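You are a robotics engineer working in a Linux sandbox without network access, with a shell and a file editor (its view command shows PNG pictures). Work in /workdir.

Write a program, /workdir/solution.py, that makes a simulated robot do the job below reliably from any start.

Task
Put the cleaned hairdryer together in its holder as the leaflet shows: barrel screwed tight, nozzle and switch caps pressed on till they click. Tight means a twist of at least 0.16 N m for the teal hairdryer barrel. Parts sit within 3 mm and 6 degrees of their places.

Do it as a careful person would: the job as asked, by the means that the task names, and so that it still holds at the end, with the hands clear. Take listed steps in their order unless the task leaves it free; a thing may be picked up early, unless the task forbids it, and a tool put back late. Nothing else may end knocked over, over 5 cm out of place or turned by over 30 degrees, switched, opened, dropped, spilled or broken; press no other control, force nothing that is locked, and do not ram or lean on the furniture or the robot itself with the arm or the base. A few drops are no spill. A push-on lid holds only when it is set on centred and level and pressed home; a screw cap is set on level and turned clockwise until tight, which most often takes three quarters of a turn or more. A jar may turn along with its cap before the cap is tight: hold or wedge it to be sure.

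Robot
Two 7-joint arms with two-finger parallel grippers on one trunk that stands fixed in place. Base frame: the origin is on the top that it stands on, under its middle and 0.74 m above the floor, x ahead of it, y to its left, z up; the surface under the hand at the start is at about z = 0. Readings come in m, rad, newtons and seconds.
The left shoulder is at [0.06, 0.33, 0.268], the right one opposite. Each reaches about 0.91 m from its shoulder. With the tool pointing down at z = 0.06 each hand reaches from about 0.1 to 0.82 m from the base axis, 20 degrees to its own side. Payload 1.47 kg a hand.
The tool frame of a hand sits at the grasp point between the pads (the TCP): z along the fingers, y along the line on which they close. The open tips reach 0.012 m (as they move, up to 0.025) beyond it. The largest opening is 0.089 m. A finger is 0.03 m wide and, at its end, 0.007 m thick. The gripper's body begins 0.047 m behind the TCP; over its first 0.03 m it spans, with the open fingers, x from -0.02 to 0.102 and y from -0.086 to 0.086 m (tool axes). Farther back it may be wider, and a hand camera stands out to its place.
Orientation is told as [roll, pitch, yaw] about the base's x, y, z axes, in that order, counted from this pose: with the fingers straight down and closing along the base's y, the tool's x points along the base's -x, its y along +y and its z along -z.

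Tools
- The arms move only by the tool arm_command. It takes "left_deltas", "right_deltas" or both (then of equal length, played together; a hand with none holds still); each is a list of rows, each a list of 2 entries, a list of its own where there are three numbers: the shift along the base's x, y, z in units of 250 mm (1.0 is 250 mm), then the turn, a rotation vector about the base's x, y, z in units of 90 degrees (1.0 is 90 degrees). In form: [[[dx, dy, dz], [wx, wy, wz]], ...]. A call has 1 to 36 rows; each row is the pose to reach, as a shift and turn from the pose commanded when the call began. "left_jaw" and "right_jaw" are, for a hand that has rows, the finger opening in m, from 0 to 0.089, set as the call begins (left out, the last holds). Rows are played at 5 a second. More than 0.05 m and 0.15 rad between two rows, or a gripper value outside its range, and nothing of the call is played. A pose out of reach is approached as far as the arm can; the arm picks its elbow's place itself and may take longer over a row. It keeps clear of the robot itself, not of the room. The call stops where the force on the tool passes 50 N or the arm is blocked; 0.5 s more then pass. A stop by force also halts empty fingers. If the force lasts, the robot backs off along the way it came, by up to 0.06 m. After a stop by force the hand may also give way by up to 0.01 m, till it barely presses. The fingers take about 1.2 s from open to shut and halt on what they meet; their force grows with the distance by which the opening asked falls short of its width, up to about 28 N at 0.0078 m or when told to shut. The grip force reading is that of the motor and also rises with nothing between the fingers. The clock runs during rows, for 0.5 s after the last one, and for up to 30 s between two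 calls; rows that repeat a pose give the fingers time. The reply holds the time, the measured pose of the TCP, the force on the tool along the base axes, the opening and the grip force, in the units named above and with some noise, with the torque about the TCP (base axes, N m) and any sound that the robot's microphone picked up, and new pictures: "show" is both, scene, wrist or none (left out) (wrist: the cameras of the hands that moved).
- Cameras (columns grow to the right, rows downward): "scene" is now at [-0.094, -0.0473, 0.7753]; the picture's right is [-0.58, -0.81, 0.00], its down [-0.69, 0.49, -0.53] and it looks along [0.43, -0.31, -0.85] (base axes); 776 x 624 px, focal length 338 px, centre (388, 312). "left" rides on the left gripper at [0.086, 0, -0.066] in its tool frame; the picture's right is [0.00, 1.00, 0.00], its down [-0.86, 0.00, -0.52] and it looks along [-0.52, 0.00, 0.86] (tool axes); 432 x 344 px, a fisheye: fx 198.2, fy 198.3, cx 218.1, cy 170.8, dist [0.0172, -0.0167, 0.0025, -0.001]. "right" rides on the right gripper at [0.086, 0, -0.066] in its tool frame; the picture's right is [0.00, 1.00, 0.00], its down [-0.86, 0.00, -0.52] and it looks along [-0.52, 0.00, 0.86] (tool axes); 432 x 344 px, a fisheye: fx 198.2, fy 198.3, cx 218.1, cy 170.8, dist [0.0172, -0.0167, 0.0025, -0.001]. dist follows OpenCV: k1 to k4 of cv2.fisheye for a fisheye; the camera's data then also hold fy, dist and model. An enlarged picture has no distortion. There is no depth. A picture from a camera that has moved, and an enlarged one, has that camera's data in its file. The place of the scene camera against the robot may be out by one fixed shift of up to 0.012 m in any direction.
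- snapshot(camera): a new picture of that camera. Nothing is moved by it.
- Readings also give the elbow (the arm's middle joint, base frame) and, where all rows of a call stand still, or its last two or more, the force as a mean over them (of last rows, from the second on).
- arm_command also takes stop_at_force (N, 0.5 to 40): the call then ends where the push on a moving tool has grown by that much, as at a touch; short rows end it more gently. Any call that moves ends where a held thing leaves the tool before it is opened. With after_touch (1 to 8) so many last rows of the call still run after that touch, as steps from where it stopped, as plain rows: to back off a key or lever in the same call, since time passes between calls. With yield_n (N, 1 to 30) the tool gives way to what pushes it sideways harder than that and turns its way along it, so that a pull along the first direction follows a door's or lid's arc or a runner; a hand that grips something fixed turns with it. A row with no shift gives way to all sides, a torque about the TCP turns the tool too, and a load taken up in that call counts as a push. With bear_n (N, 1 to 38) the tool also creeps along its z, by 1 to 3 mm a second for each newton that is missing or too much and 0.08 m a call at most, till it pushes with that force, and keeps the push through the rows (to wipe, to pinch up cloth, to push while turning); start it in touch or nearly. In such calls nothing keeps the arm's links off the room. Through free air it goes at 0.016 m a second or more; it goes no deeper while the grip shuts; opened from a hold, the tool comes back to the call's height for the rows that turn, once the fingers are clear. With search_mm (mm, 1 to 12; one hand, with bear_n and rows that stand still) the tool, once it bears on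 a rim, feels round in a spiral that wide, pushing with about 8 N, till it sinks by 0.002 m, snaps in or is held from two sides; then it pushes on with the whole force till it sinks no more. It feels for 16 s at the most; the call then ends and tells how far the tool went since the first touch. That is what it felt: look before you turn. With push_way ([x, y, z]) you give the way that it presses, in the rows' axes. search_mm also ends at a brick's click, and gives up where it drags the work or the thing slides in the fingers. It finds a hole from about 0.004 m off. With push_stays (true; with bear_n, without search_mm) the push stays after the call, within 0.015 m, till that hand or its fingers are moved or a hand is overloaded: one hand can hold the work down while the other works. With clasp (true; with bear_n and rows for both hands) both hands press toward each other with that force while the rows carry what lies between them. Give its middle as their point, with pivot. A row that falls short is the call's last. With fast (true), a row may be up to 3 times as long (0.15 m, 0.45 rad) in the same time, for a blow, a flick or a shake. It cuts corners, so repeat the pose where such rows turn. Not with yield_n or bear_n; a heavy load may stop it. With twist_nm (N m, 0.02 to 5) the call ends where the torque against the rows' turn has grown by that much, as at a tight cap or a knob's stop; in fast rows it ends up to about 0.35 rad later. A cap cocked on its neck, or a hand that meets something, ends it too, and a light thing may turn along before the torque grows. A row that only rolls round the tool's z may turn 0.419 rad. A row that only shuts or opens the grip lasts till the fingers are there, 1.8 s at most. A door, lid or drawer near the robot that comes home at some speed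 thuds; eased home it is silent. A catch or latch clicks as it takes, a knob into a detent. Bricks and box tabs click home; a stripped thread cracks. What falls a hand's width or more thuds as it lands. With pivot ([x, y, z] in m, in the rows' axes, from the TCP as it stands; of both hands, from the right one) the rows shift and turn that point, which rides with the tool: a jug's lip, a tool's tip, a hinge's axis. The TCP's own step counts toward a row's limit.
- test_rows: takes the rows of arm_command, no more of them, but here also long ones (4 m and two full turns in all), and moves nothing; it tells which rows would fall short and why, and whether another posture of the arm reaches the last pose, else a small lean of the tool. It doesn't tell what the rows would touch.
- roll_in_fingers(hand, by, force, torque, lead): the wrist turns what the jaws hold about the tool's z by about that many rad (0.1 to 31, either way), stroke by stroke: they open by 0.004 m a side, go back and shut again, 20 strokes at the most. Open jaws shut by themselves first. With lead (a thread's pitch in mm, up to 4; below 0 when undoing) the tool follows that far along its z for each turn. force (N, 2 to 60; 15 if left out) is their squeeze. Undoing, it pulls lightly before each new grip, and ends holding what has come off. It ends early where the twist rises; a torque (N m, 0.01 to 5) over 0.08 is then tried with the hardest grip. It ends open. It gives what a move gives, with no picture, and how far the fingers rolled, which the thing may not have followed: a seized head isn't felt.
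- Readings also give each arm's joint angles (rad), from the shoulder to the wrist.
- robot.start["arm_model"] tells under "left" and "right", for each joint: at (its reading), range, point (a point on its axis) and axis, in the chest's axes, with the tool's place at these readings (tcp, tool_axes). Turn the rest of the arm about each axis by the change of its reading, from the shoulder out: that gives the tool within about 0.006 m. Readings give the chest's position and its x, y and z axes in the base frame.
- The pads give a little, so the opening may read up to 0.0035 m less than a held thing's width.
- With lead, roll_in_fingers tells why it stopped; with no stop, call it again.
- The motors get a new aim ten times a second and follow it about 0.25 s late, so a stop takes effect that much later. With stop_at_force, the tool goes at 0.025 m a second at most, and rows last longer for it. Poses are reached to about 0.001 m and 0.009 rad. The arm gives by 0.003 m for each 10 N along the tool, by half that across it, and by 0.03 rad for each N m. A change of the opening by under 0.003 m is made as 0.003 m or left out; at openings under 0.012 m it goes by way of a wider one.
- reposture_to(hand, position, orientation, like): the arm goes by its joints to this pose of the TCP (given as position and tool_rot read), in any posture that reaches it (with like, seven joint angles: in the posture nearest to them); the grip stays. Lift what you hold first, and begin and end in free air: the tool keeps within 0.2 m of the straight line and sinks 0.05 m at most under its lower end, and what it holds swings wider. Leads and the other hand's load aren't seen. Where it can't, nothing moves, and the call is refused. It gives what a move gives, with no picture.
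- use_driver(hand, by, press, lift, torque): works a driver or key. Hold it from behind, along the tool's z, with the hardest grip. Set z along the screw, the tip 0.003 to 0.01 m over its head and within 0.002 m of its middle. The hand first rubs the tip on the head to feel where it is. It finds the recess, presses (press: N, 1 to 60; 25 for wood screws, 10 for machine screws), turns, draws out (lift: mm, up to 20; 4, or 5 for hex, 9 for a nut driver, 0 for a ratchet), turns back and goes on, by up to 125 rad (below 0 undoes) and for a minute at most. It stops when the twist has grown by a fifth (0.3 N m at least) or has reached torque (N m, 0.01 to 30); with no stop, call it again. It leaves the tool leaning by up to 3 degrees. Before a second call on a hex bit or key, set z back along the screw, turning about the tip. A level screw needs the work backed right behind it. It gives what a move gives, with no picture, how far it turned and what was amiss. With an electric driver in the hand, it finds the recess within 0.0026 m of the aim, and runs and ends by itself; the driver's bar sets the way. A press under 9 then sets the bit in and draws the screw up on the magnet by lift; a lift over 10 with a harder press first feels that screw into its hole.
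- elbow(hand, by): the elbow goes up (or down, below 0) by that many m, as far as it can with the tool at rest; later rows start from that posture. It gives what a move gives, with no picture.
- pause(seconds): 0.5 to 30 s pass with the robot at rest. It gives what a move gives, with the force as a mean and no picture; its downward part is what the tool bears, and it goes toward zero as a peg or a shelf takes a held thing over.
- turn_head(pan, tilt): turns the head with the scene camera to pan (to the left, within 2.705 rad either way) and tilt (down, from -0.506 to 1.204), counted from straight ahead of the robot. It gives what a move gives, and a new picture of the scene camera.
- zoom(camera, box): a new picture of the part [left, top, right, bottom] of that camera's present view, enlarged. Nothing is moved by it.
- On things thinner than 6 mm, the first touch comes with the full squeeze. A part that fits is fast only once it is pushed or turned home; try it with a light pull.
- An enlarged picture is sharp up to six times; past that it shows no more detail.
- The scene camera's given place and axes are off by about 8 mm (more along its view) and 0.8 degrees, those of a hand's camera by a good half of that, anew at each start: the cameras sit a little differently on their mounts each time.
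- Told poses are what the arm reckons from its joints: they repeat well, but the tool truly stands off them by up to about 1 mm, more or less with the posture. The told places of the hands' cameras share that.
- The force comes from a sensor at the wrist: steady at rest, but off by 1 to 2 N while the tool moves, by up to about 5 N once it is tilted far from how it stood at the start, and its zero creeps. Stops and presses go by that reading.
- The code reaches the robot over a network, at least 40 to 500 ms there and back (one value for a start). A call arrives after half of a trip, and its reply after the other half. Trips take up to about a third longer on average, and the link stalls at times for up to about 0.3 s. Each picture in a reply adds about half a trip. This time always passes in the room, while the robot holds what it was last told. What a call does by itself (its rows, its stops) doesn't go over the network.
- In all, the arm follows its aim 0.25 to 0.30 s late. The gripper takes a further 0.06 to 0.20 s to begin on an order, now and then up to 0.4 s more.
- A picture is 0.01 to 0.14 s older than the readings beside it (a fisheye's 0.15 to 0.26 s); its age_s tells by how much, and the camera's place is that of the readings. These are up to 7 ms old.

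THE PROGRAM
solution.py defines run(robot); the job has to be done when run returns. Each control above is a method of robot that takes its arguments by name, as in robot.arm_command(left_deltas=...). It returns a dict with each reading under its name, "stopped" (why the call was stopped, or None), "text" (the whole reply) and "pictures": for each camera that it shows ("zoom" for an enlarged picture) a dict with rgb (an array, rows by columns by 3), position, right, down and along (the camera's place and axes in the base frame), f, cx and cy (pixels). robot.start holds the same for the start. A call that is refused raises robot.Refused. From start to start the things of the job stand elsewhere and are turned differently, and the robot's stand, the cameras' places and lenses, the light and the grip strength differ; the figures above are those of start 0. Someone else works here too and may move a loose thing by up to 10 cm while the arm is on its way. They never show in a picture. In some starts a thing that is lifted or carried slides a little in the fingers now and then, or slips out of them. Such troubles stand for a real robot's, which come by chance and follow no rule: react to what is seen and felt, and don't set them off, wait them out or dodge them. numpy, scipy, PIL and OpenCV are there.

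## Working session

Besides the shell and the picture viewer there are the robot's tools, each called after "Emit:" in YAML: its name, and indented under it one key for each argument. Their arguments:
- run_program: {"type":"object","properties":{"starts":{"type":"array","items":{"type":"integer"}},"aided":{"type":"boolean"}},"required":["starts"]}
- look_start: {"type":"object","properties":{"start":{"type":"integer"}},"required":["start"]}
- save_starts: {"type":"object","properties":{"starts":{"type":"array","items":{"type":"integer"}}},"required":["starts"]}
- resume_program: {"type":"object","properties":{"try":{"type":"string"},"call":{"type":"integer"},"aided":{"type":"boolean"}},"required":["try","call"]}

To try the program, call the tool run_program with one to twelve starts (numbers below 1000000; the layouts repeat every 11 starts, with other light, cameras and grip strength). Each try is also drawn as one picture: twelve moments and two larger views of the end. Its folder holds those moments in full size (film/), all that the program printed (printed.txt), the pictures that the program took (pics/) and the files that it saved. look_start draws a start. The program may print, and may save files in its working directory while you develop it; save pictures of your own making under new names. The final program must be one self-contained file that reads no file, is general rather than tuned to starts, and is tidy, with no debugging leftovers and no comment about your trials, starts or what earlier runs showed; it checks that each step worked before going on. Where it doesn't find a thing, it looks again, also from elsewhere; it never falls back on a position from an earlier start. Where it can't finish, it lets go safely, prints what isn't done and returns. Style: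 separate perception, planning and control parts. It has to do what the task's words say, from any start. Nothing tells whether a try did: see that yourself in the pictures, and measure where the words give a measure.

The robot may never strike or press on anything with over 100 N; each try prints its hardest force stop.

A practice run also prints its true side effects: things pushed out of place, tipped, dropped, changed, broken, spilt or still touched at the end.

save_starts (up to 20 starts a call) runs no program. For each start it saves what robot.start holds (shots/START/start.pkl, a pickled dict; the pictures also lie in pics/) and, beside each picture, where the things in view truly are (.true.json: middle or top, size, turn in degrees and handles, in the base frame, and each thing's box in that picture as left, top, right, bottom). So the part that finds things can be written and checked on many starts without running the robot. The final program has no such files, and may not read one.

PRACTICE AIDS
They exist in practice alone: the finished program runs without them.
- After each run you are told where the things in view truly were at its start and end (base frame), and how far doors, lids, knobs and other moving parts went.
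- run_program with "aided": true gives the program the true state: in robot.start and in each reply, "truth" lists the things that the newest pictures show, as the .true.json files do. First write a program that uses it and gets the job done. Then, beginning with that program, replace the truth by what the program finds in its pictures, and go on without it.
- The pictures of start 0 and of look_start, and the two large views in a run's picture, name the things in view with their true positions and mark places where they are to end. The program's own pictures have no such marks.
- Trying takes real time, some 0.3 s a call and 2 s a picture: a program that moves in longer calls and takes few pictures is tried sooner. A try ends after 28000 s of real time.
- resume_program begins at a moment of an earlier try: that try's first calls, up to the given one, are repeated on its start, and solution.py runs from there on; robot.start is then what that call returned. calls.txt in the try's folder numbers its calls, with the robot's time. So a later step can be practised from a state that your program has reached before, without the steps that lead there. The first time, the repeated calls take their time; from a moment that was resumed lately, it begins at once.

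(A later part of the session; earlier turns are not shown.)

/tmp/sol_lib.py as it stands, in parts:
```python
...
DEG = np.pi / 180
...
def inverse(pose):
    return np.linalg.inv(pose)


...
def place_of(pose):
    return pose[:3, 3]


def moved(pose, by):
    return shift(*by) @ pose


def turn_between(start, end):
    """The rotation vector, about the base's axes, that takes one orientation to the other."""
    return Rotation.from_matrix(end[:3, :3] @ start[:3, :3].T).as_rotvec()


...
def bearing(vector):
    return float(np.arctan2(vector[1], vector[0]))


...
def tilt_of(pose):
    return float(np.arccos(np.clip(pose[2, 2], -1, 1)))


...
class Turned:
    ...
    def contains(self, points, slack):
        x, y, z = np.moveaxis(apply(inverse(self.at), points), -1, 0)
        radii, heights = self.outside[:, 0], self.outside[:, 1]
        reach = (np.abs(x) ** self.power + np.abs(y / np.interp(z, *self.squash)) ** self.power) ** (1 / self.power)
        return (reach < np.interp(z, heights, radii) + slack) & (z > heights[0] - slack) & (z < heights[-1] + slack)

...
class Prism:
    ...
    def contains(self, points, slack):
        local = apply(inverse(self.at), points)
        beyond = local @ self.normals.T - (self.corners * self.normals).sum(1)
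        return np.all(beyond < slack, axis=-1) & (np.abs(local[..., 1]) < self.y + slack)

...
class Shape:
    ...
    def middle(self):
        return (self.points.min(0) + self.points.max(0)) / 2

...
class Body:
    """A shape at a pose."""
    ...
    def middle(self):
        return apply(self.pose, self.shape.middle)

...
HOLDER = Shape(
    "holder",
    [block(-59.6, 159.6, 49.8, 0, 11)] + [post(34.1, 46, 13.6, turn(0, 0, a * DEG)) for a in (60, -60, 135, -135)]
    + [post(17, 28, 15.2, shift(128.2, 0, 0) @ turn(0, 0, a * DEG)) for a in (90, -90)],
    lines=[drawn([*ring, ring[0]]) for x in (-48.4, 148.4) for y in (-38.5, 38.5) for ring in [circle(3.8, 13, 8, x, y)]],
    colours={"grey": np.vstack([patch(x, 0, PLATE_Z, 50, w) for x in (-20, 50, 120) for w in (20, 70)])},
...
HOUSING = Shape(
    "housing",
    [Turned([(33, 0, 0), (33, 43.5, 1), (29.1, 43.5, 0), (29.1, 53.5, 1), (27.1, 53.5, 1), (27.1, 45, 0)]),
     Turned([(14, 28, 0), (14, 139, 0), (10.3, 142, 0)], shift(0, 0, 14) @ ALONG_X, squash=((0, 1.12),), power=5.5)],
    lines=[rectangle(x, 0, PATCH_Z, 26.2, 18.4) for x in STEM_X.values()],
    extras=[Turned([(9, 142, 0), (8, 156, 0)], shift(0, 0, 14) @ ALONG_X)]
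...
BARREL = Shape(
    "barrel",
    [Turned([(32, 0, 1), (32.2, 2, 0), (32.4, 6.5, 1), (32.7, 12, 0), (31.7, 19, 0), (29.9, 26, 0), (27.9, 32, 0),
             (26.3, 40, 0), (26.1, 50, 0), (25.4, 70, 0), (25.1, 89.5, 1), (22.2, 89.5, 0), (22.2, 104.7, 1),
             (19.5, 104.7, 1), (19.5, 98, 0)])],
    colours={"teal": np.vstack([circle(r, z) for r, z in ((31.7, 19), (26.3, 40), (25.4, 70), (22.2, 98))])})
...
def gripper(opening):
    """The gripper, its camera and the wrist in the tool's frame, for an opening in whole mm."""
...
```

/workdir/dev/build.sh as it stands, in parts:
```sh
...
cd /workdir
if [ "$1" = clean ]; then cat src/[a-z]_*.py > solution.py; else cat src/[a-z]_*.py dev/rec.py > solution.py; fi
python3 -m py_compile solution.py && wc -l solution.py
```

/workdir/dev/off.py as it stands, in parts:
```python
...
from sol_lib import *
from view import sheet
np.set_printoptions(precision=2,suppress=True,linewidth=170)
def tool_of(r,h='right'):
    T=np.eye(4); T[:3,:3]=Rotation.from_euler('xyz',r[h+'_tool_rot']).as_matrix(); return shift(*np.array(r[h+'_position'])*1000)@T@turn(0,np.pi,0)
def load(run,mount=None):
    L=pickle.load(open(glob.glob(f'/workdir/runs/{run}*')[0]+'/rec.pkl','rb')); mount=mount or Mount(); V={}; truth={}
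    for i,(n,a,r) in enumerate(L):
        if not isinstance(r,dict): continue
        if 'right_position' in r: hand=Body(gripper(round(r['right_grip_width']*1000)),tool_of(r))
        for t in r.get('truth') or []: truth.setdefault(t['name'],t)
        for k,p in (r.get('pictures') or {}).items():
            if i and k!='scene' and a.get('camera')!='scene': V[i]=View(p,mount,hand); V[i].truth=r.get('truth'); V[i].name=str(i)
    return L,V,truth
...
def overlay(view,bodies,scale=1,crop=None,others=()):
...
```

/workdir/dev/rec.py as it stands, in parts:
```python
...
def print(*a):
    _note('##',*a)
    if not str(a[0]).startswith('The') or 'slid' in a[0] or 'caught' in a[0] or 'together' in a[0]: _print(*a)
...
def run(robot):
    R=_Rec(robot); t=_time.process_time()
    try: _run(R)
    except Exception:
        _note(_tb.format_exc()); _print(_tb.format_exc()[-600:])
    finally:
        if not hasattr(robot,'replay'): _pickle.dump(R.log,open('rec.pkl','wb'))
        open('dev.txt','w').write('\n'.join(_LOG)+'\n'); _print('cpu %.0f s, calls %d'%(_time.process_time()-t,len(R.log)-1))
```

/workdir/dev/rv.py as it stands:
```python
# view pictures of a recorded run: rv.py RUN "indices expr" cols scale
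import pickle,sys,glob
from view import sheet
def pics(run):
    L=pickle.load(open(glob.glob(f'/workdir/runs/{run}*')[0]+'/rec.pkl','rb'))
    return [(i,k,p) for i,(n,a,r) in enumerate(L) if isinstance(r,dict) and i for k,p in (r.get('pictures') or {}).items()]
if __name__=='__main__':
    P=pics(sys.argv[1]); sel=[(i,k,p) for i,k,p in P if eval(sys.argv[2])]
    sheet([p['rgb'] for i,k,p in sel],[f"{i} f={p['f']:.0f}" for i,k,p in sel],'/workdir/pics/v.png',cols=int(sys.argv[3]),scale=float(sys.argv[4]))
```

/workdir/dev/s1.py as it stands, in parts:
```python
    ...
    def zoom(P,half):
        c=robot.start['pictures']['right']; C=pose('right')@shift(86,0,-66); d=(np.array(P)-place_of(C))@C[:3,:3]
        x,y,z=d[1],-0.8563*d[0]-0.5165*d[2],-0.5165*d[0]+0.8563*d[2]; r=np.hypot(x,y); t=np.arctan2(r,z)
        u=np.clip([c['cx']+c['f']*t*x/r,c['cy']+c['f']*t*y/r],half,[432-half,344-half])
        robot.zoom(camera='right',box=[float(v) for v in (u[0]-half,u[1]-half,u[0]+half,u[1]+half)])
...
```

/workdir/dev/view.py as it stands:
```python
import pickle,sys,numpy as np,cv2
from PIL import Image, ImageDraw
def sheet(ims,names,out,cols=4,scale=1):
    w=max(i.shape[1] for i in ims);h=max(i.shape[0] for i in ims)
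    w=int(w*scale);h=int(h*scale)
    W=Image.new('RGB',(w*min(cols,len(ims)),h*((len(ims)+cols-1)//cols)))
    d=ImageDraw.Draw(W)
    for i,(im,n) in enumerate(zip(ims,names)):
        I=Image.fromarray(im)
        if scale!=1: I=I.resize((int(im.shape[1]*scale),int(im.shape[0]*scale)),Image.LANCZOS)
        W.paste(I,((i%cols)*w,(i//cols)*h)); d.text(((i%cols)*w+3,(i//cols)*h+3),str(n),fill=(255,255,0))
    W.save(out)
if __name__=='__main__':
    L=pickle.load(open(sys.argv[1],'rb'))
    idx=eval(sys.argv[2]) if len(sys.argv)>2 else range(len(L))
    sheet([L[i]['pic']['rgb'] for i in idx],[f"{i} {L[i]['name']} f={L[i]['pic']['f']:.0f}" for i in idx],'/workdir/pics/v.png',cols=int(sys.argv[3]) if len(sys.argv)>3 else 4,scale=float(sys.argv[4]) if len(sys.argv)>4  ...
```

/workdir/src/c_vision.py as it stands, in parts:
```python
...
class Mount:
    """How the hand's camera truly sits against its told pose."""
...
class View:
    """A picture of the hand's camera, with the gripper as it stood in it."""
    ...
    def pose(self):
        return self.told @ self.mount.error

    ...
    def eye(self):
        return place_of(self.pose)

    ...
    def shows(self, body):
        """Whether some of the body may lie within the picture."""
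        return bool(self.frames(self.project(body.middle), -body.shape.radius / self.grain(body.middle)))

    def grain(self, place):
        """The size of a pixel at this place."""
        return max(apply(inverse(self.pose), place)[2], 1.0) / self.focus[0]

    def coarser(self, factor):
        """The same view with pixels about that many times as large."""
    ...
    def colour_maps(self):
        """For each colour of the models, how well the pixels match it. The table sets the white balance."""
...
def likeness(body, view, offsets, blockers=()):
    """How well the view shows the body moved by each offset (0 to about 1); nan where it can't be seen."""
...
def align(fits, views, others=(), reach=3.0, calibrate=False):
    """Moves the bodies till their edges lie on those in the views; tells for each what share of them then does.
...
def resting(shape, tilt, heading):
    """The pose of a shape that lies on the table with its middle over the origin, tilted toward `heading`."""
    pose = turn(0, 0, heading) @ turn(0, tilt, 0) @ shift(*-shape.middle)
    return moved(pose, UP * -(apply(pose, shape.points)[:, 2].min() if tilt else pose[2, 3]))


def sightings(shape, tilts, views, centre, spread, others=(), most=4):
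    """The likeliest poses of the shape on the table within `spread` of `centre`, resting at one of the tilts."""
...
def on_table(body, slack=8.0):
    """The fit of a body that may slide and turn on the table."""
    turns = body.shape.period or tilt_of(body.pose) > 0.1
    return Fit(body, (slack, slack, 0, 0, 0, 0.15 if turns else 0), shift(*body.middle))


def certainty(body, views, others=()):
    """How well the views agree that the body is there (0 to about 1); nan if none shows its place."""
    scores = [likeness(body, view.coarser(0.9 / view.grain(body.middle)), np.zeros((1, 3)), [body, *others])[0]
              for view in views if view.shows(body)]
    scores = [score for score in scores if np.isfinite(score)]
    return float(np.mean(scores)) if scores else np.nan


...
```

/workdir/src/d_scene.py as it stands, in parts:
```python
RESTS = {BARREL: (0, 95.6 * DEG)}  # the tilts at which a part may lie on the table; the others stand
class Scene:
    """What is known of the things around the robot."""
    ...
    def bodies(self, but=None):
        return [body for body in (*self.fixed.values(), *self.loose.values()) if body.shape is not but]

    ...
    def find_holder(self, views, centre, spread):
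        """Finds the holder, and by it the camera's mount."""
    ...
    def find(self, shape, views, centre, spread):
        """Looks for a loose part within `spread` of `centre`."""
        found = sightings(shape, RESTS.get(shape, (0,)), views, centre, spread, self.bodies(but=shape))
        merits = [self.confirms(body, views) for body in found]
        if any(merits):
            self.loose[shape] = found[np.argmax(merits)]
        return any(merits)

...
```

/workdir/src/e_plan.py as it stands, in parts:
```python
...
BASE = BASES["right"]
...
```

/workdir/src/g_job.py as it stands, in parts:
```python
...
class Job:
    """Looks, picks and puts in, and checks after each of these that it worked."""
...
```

View /workdir/runs/018_start12/film.png

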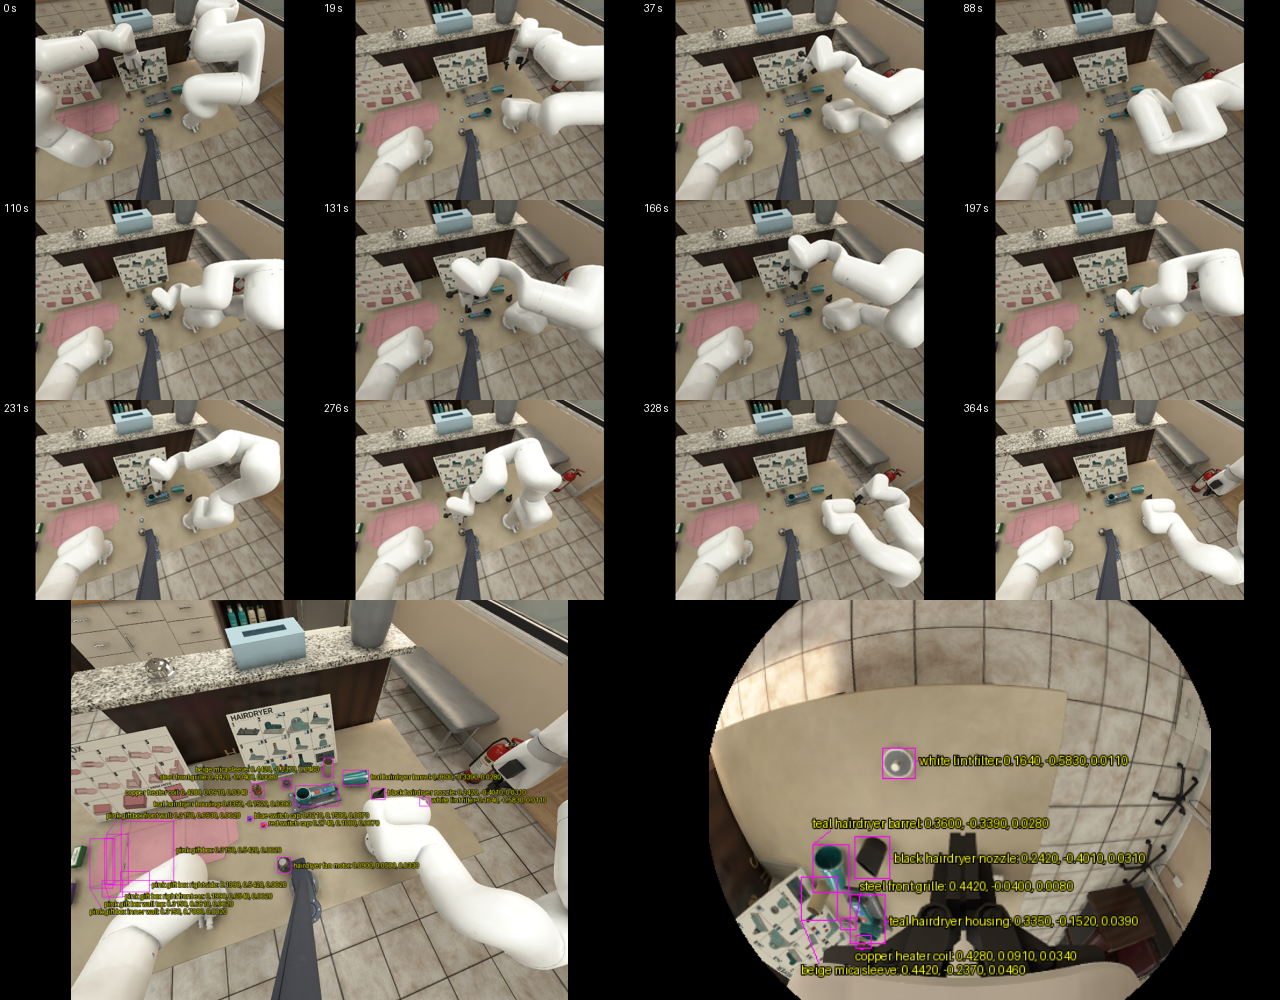

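```bash
cd /workdir/dev && cat > replay.py <<'EOF'
# replay(run, upto): runs the current src on the recorded replies; returns the Job at that call
from off import *
import sol_lib
class Stop(BaseException): pass
class Replay:
    class Refused(Exception): pass
    replay=True
    def __init__(s,L,upto): s.L=L; s.i=0; s.start=L[0][2]; s.upto=upto
    def __getattr__(s,n):
        def call(**k):
            if s.i>=s.upto or s.i+1>=len(s.L) or s.L[s.i+1][0]!=n: print('replay ends at',s.i,n); raise Stop
            s.i+=1; return s.L[s.i][2]
        return call
def replay(run,upto=10**6):
    L=pickle.load(open(glob.glob(f'/workdir/runs/{run}*')[0]+'/rec.pkl','rb')); job=Job(Replay(L,upto))
    try: job.run()
    except Stop: pass
    return job
EOF
python3 rv.py 018 "i in (56,81,108,113,143,148,154,172)" 4 1; cp ../pics/v.png ../pics/v2.png; python3 rv.py 018 "i<40 and p['f']>250" 5 0.8
```

```text
Traceback (most recent call last):
  File "/workdir/dev/rv.py", line 8, in <module>
    P=pics(sys.argv[1]); sel=[(i,k,p) for i,k,p in P if eval(sys.argv[2])]
  File "/workdir/dev/rv.py", line 5, in pics
    L=pickle.load(open(glob.glob(f'/workdir/runs/{run}*')[0]+'/rec.pkl','rb'))
                  ~~~~^^^^^^^^^^^^^^^^^^^^^^^^^^^^^^^^^^^^^^^^^^^^^^^^^^^^^^^
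FileNotFoundError: [Errno 2] No such file or directory: '/workdir/runs/018_start12/rec.pkl'
Traceback (most recent call last):
  File "/workdir/dev/rv.py", line 8, in <module>
    P=pics(sys.argv[1]); sel=[(i,k,p) for i,k,p in P if eval(sys.argv[2])]
  File "/workdir/dev/rv.py", line 5, in pics
    L=pickle.load(open(glob.glob(f'/workdir/runs/{run}*')[0]+'/rec.pkl','rb'))
                  ~~~~^^^^^^^^^^^^^^^^^^^^^^^^^^^^^^^^^^^^^^^^^^^^^^^^^^^^^^^
FileNotFoundError: [Errno 2] No such file or directory: '/workdir/runs/018_start12/rec.pkl'
```

View /workdir/pics/v2.png

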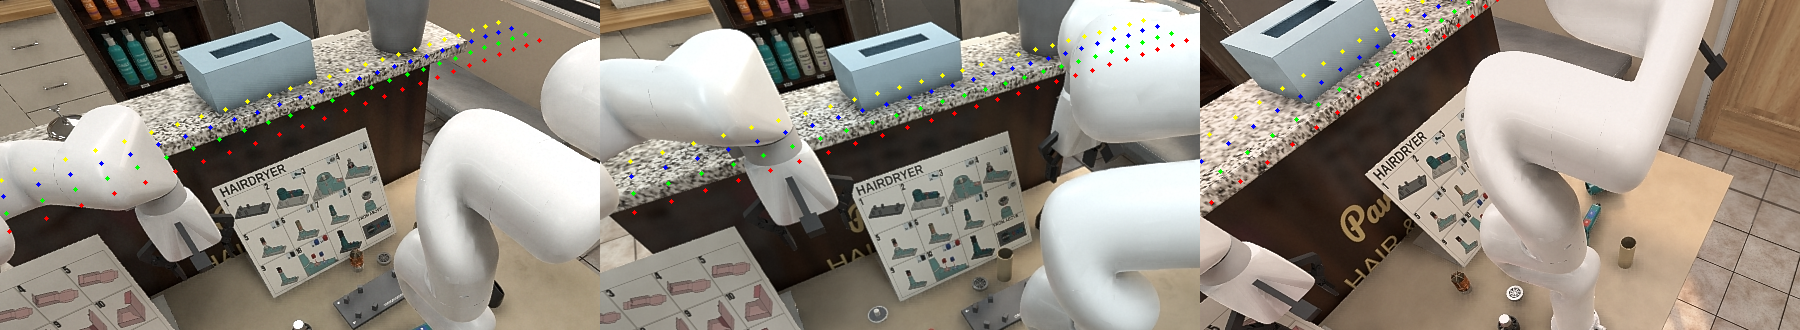

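View /workdir/pics/v.png

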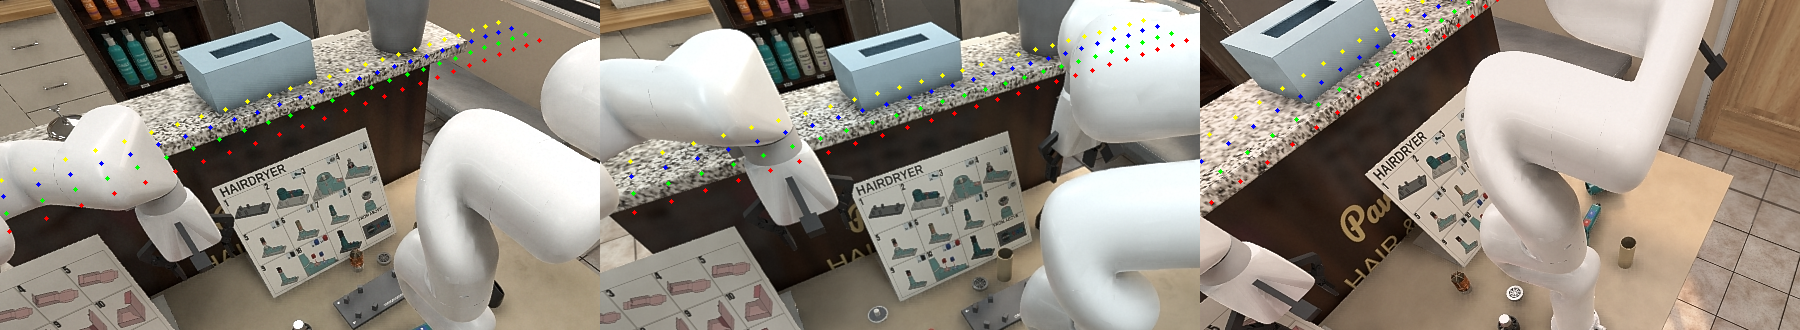

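```bash
cd /workdir && ls -la runs/018_start12 runs/017_start26; ls runs/018_start12/pics | head -8; ls runs/018_start12/pics | wc -l; cat runs/018_start12/pics/$(ls runs/018_start12/pics | grep json | sed -n 9p) | cut -c1-600; head -5 runs/018_start12/calls.txt | cut -c1-200; df -h /workdir | tail -1
```

```text
runs/017_start26:
total 16948
drwxr-xr-x  4 agent agent     4096 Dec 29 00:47 .
drwxr-xr-x 21 agent agent     4096 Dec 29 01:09 ..
-rw-r--r--  1 agent agent      759 Jan  1  1970 calls.txt
drwxr-xr-x  2 agent agent     4096 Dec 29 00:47 film
-rw-r--r--  1 agent agent  1367505 Jan  1  1970 film.png
drwxr-xr-x  2 agent agent     4096 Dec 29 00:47 pics
-rw-r--r--  1 agent agent      210 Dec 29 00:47 printed.txt
-rw-r--r--  1 agent agent 15951595 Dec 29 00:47 rec.pkl
-rw-r--r--  1 agent agent     6010 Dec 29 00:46 solution.py

runs/018_start12:
total 1584
drwxr-xr-x  4 agent agent    4096 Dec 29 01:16 .
drwxr-xr-x 21 agent agent    4096 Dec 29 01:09 ..
-rw-r--r--  1 agent agent    4005 Jan  1  1970 calls.txt
-rw-r--r--  1 agent agent    8957 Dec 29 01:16 dev.txt
drwxr-xr-x  2 agent agent    4096 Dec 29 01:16 film
-rw-r--r--  1 agent agent 1507123 Jan  1  1970 film.png
drwxr-xr-x  2 agent agent    4096 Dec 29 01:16 pics
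-rw-r--r--  1 agent agent    1097 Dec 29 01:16 printed.txt
-rw-r--r--  1 agent agent   75876 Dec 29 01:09 solution.py
000_left.json
000_left.png
000_right.json
000_right.png
000_scene.json
000_scene.png
004_zoom.json
004_zoom.png
112
{"position": [0.3566, -0.0817, 0.3358], "right": [0.6416, -0.7671, 0.0035], "down": [-0.6572, -0.5474, 0.5181], "along": [-0.3955, -0.3347, -0.8553], "f": 344.5, "cx": 217.9, "cy": 302.6, "age_s": 0.182}
1 6.2 s arm_command
2 10.7 s arm_command
3 11.0 s zoom
4 13.3 s arm_command
5 13.7 s zoom
/dev/vda        252G  1.8G   80G   3% /
```

```bash
cd /workdir && python3 - <<'EOF'
import re
s=open('dev/rec.py').read()
s=s.replace("_pickle.dump(R.log,open('rec.pkl','wb'))","_pickle.dump([(n,a,{**r,'pictures':{k:{x:y for x,y in p.items() if x!='rgb'} for k,p in (r.get('pictures') or {}).items()}} if isinstance(r,dict) else r) for n,a,r in R.log],open('rec.pkl','wb'))")
open('dev/rec.py','w').write(s)
open('dev/recs.py','w').write('''import pickle,glob,cv2
def read(run):
    d=glob.glob(f'/workdir/runs/{run}*')[0]; L=pickle.load(open(d+'/rec.pkl','rb'))
    for i,(n,a,r) in enumerate(L):
        if isinstance(r,dict):
            for k,p in (r.get('pictures') or {}).items():
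                if 'rgb' not in p: p['rgb']=cv2.imread(f'{d}/pics/{i+1 if i else 0:03d}_{k}.png')[...,::-1].copy()
    return L
''')
for f in ('off.py','rv.py','replay.py'):
    s=open('dev/'+f).read()
    s=s.replace("pickle.load(open(glob.glob(f'/workdir/runs/{run}*')[0]+'/rec.pkl','rb'))","read(run)")
    s=s.replace("from view import sheet","from view import sheet\nfrom recs import read")
    open('dev/'+f,'w').write(s)
EOF
cd dev; python3 - <<'EOF'
from view import sheet
import cv2,glob
g=lambda i: cv2.imread(f'/workdir/runs/018_start12/pics/{i+1:03d}_zoom.png')[...,::-1]
I=[56,81,108,113,143,148,154,172]; sheet([g(i) for i in I],I,'../pics/v2.png',cols=4)
I=[int(f[-12:-9])-1 for f in sorted(glob.glob('/workdir/runs/018_start12/pics/*zoom.png'))][:15]; sheet([g(i) for i in I],I,'../pics/v.png',cols=5,scale=0.8)
EOF
```

```text
[ WARN:0@0.066] global loadsave.cpp:275 findDecoder imread_('/workdir/runs/018_start12/pics/114_zoom.png'): can't open/read file: check file path/integrity
Traceback (most recent call last):
  File "<stdin>", line 4, in <module>
  File "<stdin>", line 3, in <lambda>
TypeError: 'NoneType' object is not subscriptable
```

View /workdir/pics/v2.png

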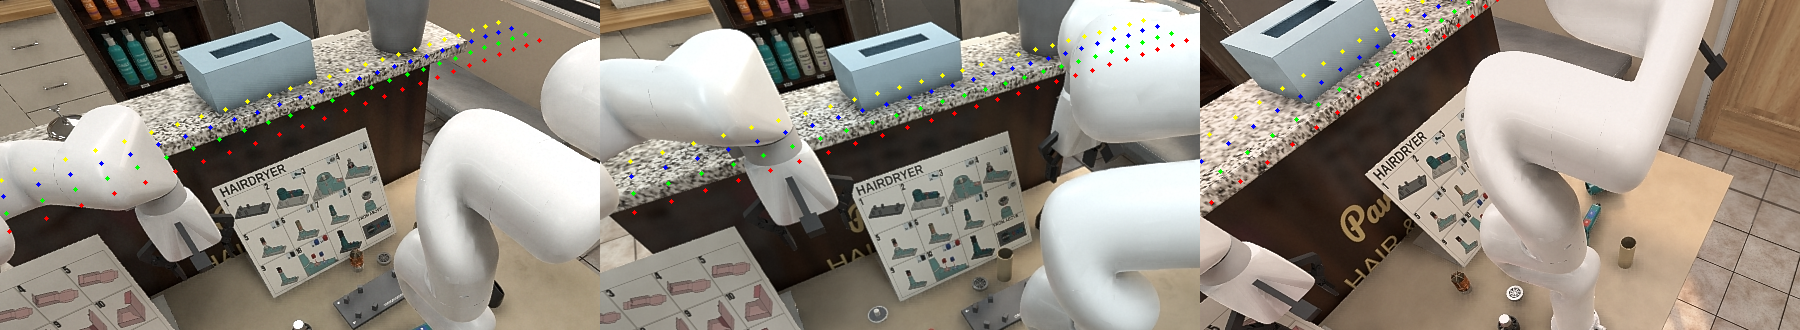

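View /workdir/pics/v.png

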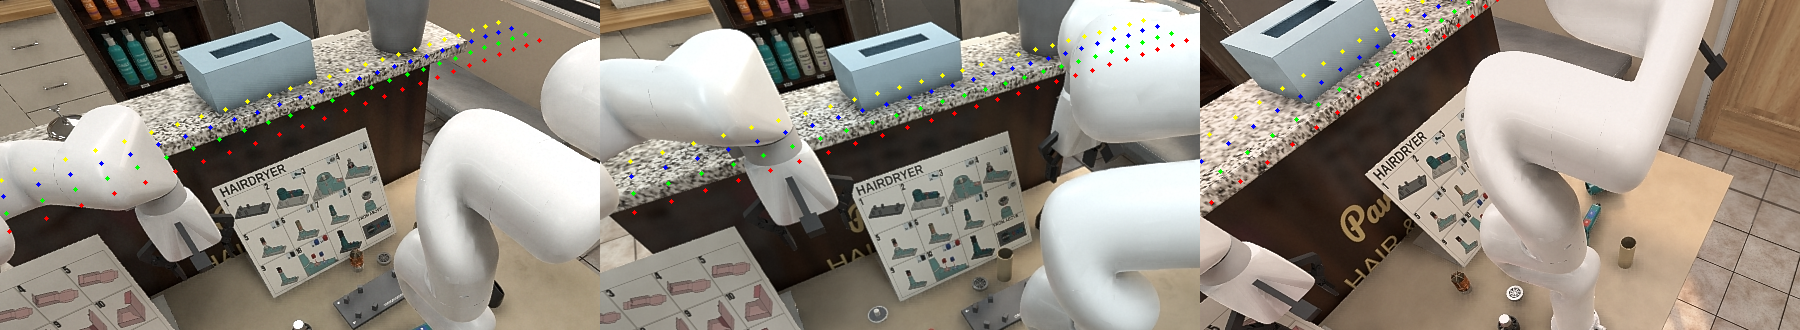

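```bash
cd /workdir && python3 - <<'EOF'
s=open('dev/rec.py').read()
s=s.replace("{x:y for x,y in p.items() if x!='rgb'}","{**p,'rgb':cv2.imencode('.jpg',p['rgb'][...,::-1].copy(),[cv2.IMWRITE_JPEG_QUALITY,98,cv2.IMWRITE_JPEG_SAMPLING_FACTOR,cv2.IMWRITE_JPEG_SAMPLING_FACTOR_444])[1].ravel()}")
open('dev/rec.py','w').write(s)
s=open('dev/recs.py').read()
s=s.replace("if 'rgb' not in p: p['rgb']=cv2.imread(f'{d}/pics/{i+1 if i else 0:03d}_{k}.png')[...,::-1].copy()","if p['rgb'].ndim==1: p['rgb']=cv2.imdecode(p['rgb'],1)[...,::-1].copy()")
open('dev/recs.py','w').write(s)
EOF
ls runs/018_start12/pics | grep png | tr '\n' ' '; cd dev; rm ../pics/v.png ../pics/v2.png; python3 - <<'EOF'
from view import sheet
import cv2,glob
F=sorted(glob.glob('/workdir/runs/018_start12/pics/*zoom.png'))
g=lambda f: cv2.imread(f)[...,::-1]
A=F[:15]; sheet([g(f) for f in A],[f[-12:-9] for f in A],'../pics/v.png',cols=5,scale=0.8)
A=F[-12:]; sheet([g(f) for f in A],[f[-12:-9] for f in A],'../pics/v2.png',cols=4,scale=0.9)
EOF
```

```text
000_left.png 000_right.png 000_scene.png 004_zoom.png 007_zoom.png 009_zoom.png 012_zoom.png 014_zoom.png 017_zoom.png 019_zoom.png 022_zoom.png 023_right.png 025_zoom.png 026_right.png 029_zoom.png 030_right.png 032_zoom.png 033_right.png 036_zoom.png 037_right.png 039_zoom.png 040_right.png 043_zoom.png 044_right.png 046_zoom.png 047_right.png 057_zoom.png 059_zoom.png 068_zoom.png 077_zoom.png 079_zoom.png 082_zoom.png 088_zoom.png 090_zoom.png 098_zoom.png 107_zoom.png 109_zoom.png 111_zoom.png 117_zoom.png 120_zoom.png 130_zoom.png 136_zoom.png 148_zoom.png 150_zoom.png 153_zoom.png 155_zoom.png 161_zoom.png 163_zoom.png 171_zoom.png 177_zoom.png 183_zoom.png 190_zoom.png 196_zoom.png 203_zoom.png 210_zoom.png 216_zoom.png 
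```

View /workdir/pics/v2.png

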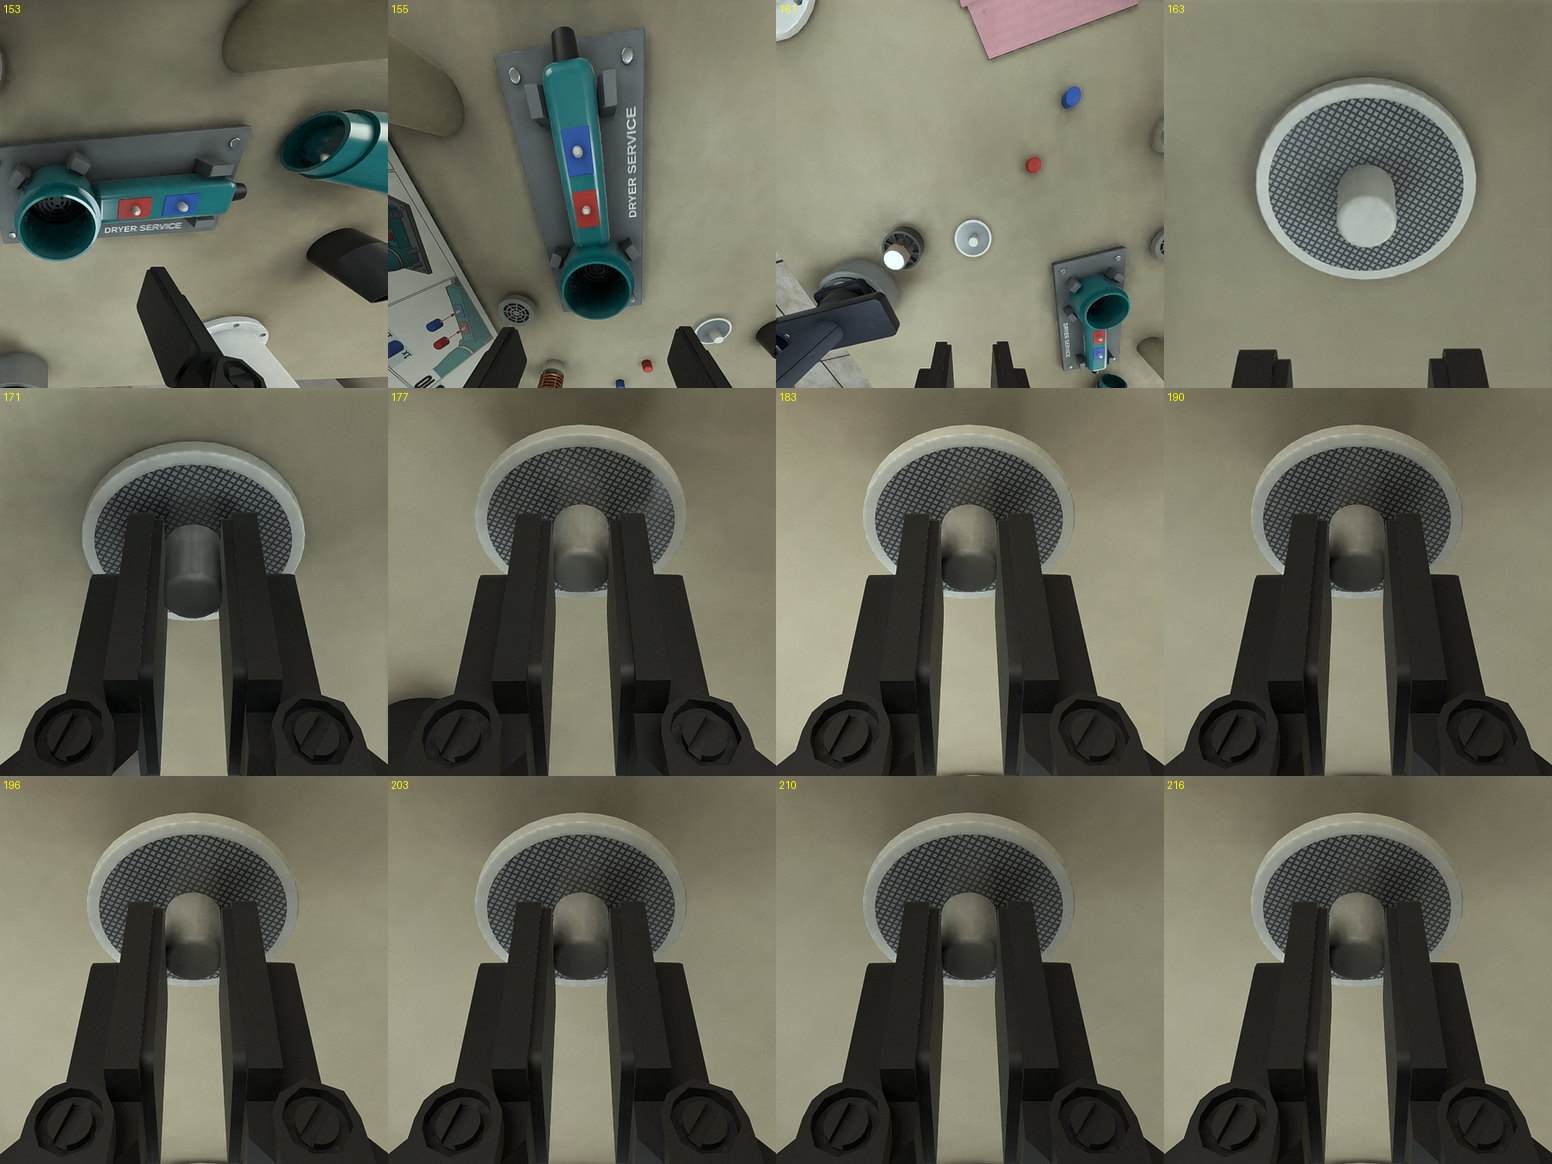

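View /workdir/pics/v.png

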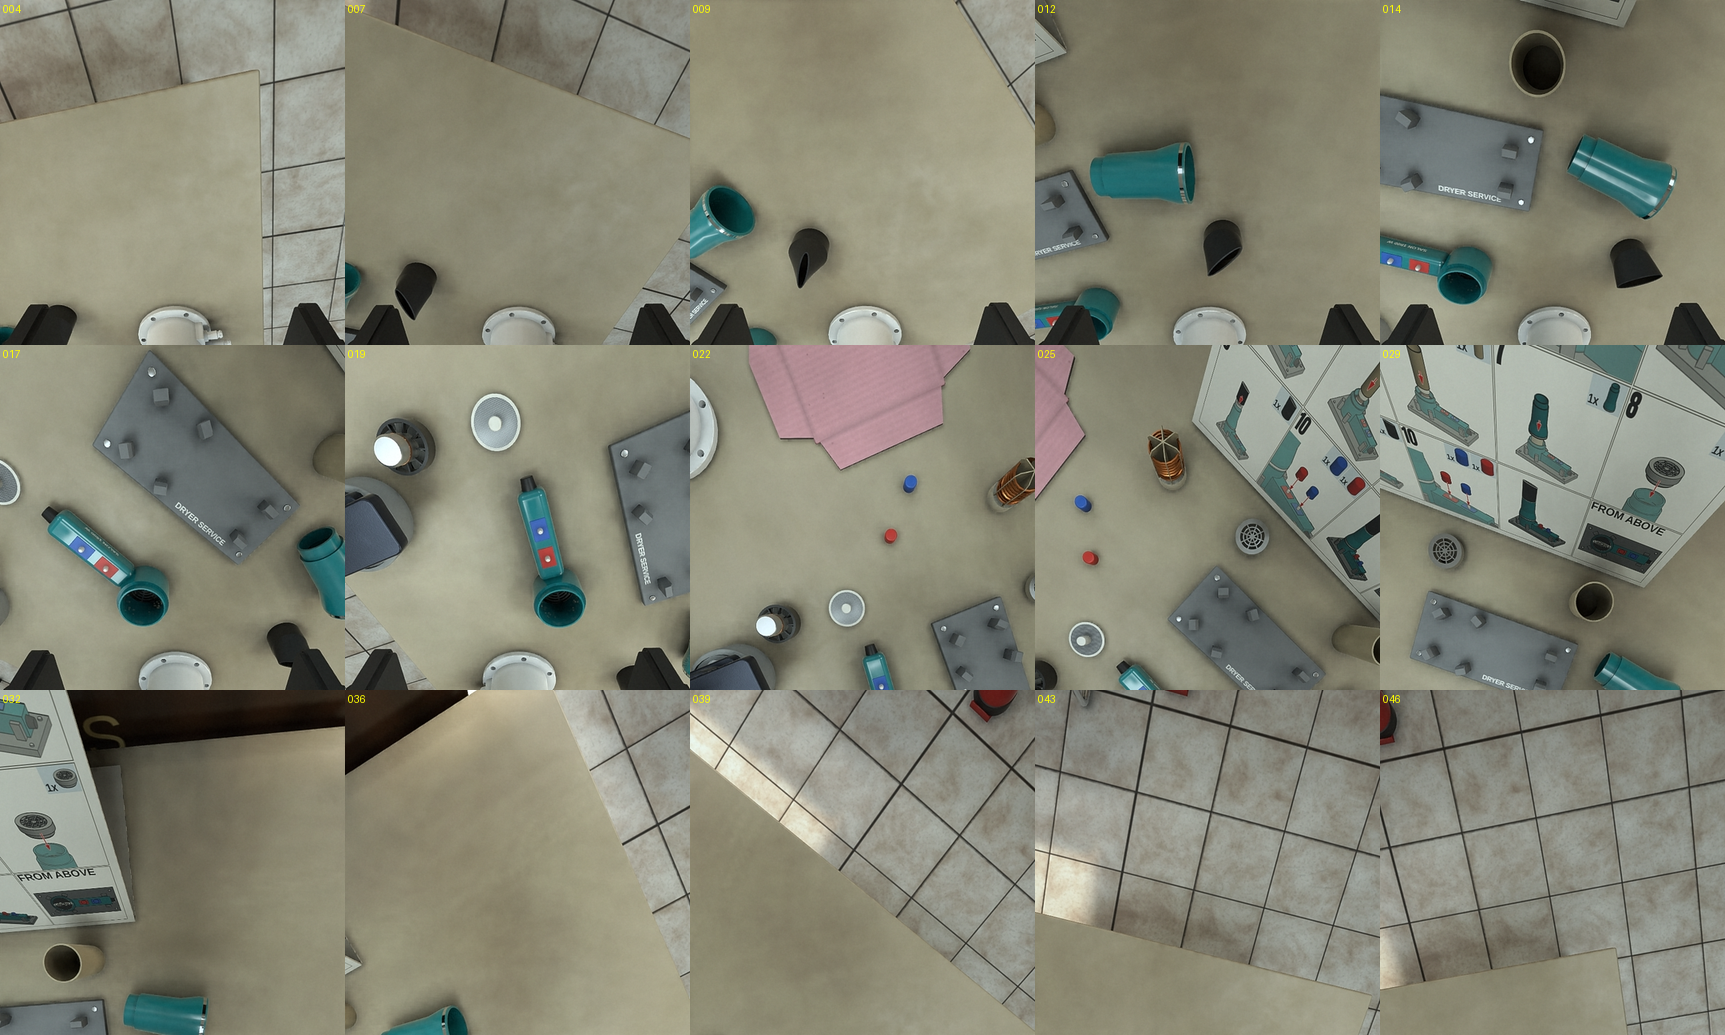

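```bash
cd /workdir/dev && cat >> off.py <<'EOF'
import json
def load_pics(run,mount,w=lambda i:89):
    d=glob.glob(f'/workdir/runs/{run}*')[0]; V={}; s=pickle.load(open('/workdir/shots/1/start.pkl','rb')); cam=inverse(tool_of(s))@View(s['pictures']['right'],mount,None).told
    for f in sorted(glob.glob(d+'/pics/*.png')):
        i=int(os.path.basename(f)[:3])
        if i and 'scene' not in f:
            p=json.load(open(f[:-4]+'.json')); p['rgb']=cv2.imread(f)[...,::-1].copy(); v=View(p,mount,None); v.hand=Body(gripper(w(i)),v.told@inverse(cam)); v.name=str(i); V[i]=v
    return V
def mt(M): return np.r_[place_of(M.error),turn_between(np.eye(4),M.error)*1000]
EOF
cat > t7.py <<'EOF'
from off import *
M=Mount(); V=load_pics('018',M); Z=[v for i,v in V.items() if i<50 and v.fisheye is None]
S=Scene(); S.find_holder(Z,BASE+(200,0,0),520); print(S.fixed[HOLDER].place,mt(M))
S.find(HOUSING,Z,BASE+(200,0,0),520)
C=sightings(BARREL,RESTS[BARREL],Z,BASE+(200,0,0),520,S.bodies())
for b in C:
    print(b.middle,tilt_of(b.pose),bearing(b.pose[:,2])/DEG,certainty(b,Z,S.bodies()),end=' -> '); q=align([on_table(b)],Z,S.bodies(),reach=8); print(q,b.middle,bearing(b.pose[:,2])/DEG,certainty(b,Z,S.bodies()))
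pickle.dump((S,M),open('/tmp/S.pkl','wb'))
sheet([overlay(V[i],C[:1],2,400) for i in (9,12,14,17)],[9,12,14,17],'../pics/v.png')
EOF
python3 t7.py
```

```text
[334.83 -88.52   0.  ] [-0.86 -0.86  2.32  4.   -3.39  0.21]
[ 357.79 -341.5    28.61] 1.668534764906579 0.0 0.1538214728102466 -> [0.22] [ 355.17 -344.47   28.61] 1.5799664717145117 0.15748870511339727
[ 346.28 -364.51   28.61] 1.668534764906579 0.0 0.14634596656301696 -> [0.29] [ 346.8  -364.99   28.61] -1.902393359957694 0.15351557252335798
[ 363.54 -312.74   28.61] 1.668534764906579 -13.539583256830342 0.06277139868463898 -> [0.16] [ 361.18 -310.21   28.61] -14.593864383312598 0.05983254977393424
[ 334.78 -330.     28.61] 1.668534764906579 -5.48236426280314 0.12628160597021088 -> [0.44] [ 335.69 -326.05   28.61] -8.344205621492783 0.1444291022125466
```

```bash
cd /workdir/dev && cat > t8.py <<'EOF'
from off import *
S,M=pickle.load(open('/tmp/S.pkl','rb')); V=load_pics('018',M); Z=[v for i,v in V.items() if i<50 and v.fisheye is None]
b=Body(BARREL,moved(resting(BARREL,95.6*DEG,85*DEG),(360,-339,0)))
print(align([on_table(b)],Z,reach=10),b.middle,bearing(b.pose[:,2])/DEG,certainty(b,Z))
for v in Z:
    if v.shows(b): print(v.name,[likeness(b,v.coarser(g/v.grain(b.middle)),np.zeros((1,3)),B)[0].round(2) for g in (0.9,2) for B in ([b],[])])
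ims=[overlay(V[i],[b],2,400) for i in (9,12,14,17)]
ims+=[(np.dstack([V[i].colour_maps['teal']]*3)*255).astype(np.uint8) for i in (9,12,14,17)]
sheet(ims,[9,12,14,17]*2,'../pics/v.png')
EOF
python3 t8.py
```

```text
[0.86] [ 361.04 -338.11   28.61] 77.71105232256475 0.7165810889993484
4 [np.float64(nan), np.float64(nan), np.float64(nan), np.float64(nan)]
7 [np.float64(nan), np.float64(nan), np.float64(nan), np.float64(nan)]
9 [np.float64(nan), np.float64(nan), np.float64(nan), np.float64(nan)]
12 [np.float64(0.72), np.float64(0.58), np.float64(0.66), np.float64(0.52)]
14 [np.float64(0.65), np.float64(0.45), np.float64(0.52), np.float64(0.35)]
17 [np.float64(0.75), np.float64(0.6), np.float64(nan), np.float64(0.61)]
19 [np.float64(nan), np.float64(nan), np.float64(nan), np.float64(0.0)]
25 [np.float64(nan), np.float64(nan), np.float64(nan), np.float64(nan)]
29 [np.float64(nan), np.float64(0.39), np.float64(nan), np.float64(0.31)]
32 [np.float64(0.74), np.float64(0.49), np.float64(0.6), np.float64(0.34)]
36 [np.float64(nan), np.float64(nan), np.float64(nan), np.float64(nan)]
```

View /workdir/pics/v.png

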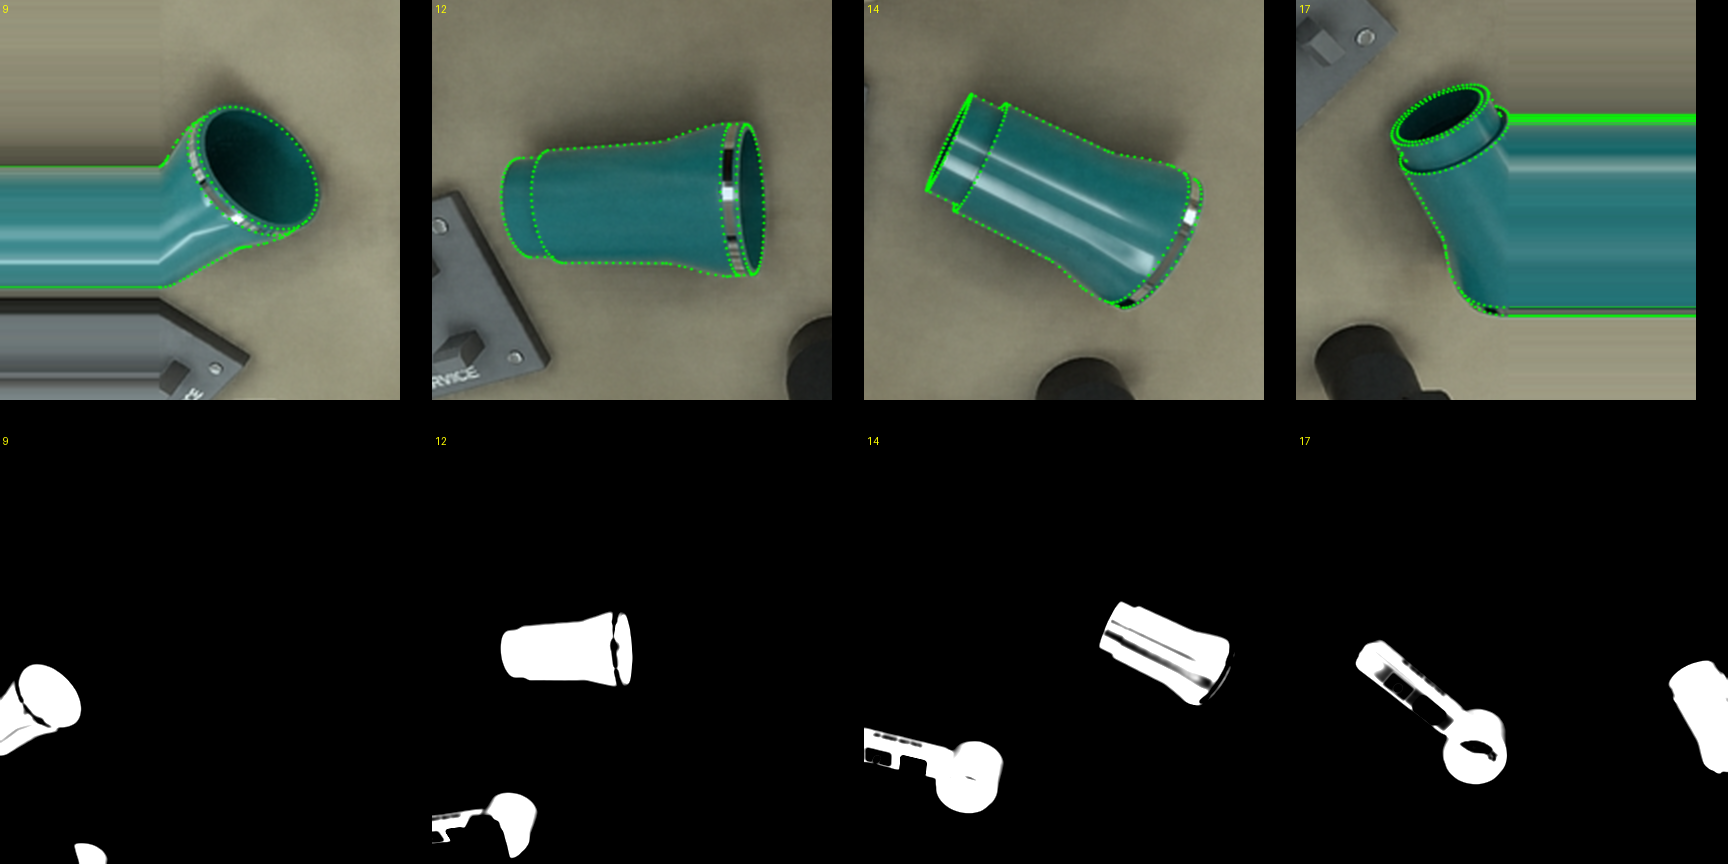

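```bash
cd /workdir/dev && cat > t8.py <<'EOF'
from off import *
import sol_lib
S,M=pickle.load(open('/tmp/S.pkl','rb')); V=load_pics('018',M); Z=[v for i,v in V.items() if i<50 and v.fisheye is None]
for c,s in (((360,-339,0),60),((260,-330,0),520)):
  for others in ([],S.bodies()):
    C=sightings(BARREL,RESTS[BARREL],Z,np.array(c),s,others); print([(b.middle.round(),round(bearing(b.pose[:,2])/DEG)) for b in C])
b=Body(BARREL,moved(resting(BARREL,95.6*DEG,78*DEG),(361,-338,0)))
print([o.contains(b.points,-2).sum() for o in S.bodies()],[o.pose for o in S.bodies()])
EOF
python3 t8.py
```

```text
[(array([ 360., -339.,   29.]), 81), (array([ 348., -362.,   29.]), -5), (array([ 354., -310.,   29.]), -5), (array([ 383., -351.,   29.]), -110)]
[(array([ 360., -339.,   29.]), 81), (array([ 348., -362.,   29.]), -5), (array([ 354., -310.,   29.]), -5), (array([ 383., -351.,   29.]), -110)]
[(array([ 358., -342.,   29.]), 0), (array([ 346., -365.,   29.]), 0), (array([ 364., -313.,   29.]), -14), (array([ 168., -157.,   29.]), -86)]
[(array([ 358., -342.,   29.]), 0), (array([ 346., -365.,   29.]), 0), (array([ 364., -313.,   29.]), -14), (array([ 335., -330.,   29.]), -5)]
[np.int64(0), np.int64(0)] [array([[  0.  ,   1.  ,   0.  , 334.83],
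       [ -1.  ,   0.  ,   0.  , -88.52],
       [  0.  ,   0.  ,   1.  ,   0.  ],
       [  0.  ,   0.  ,   0.  ,   1.  ]]), array([[   0.09,   -1.  ,    0.  ,  177.66],
       [   1.  ,    0.09,    0.  , -177.61],
       [   0.  ,    0.  ,    1.  ,    0.  ],
       [   0.  ,    0.  ,    0.  ,    1.  ]])]
```

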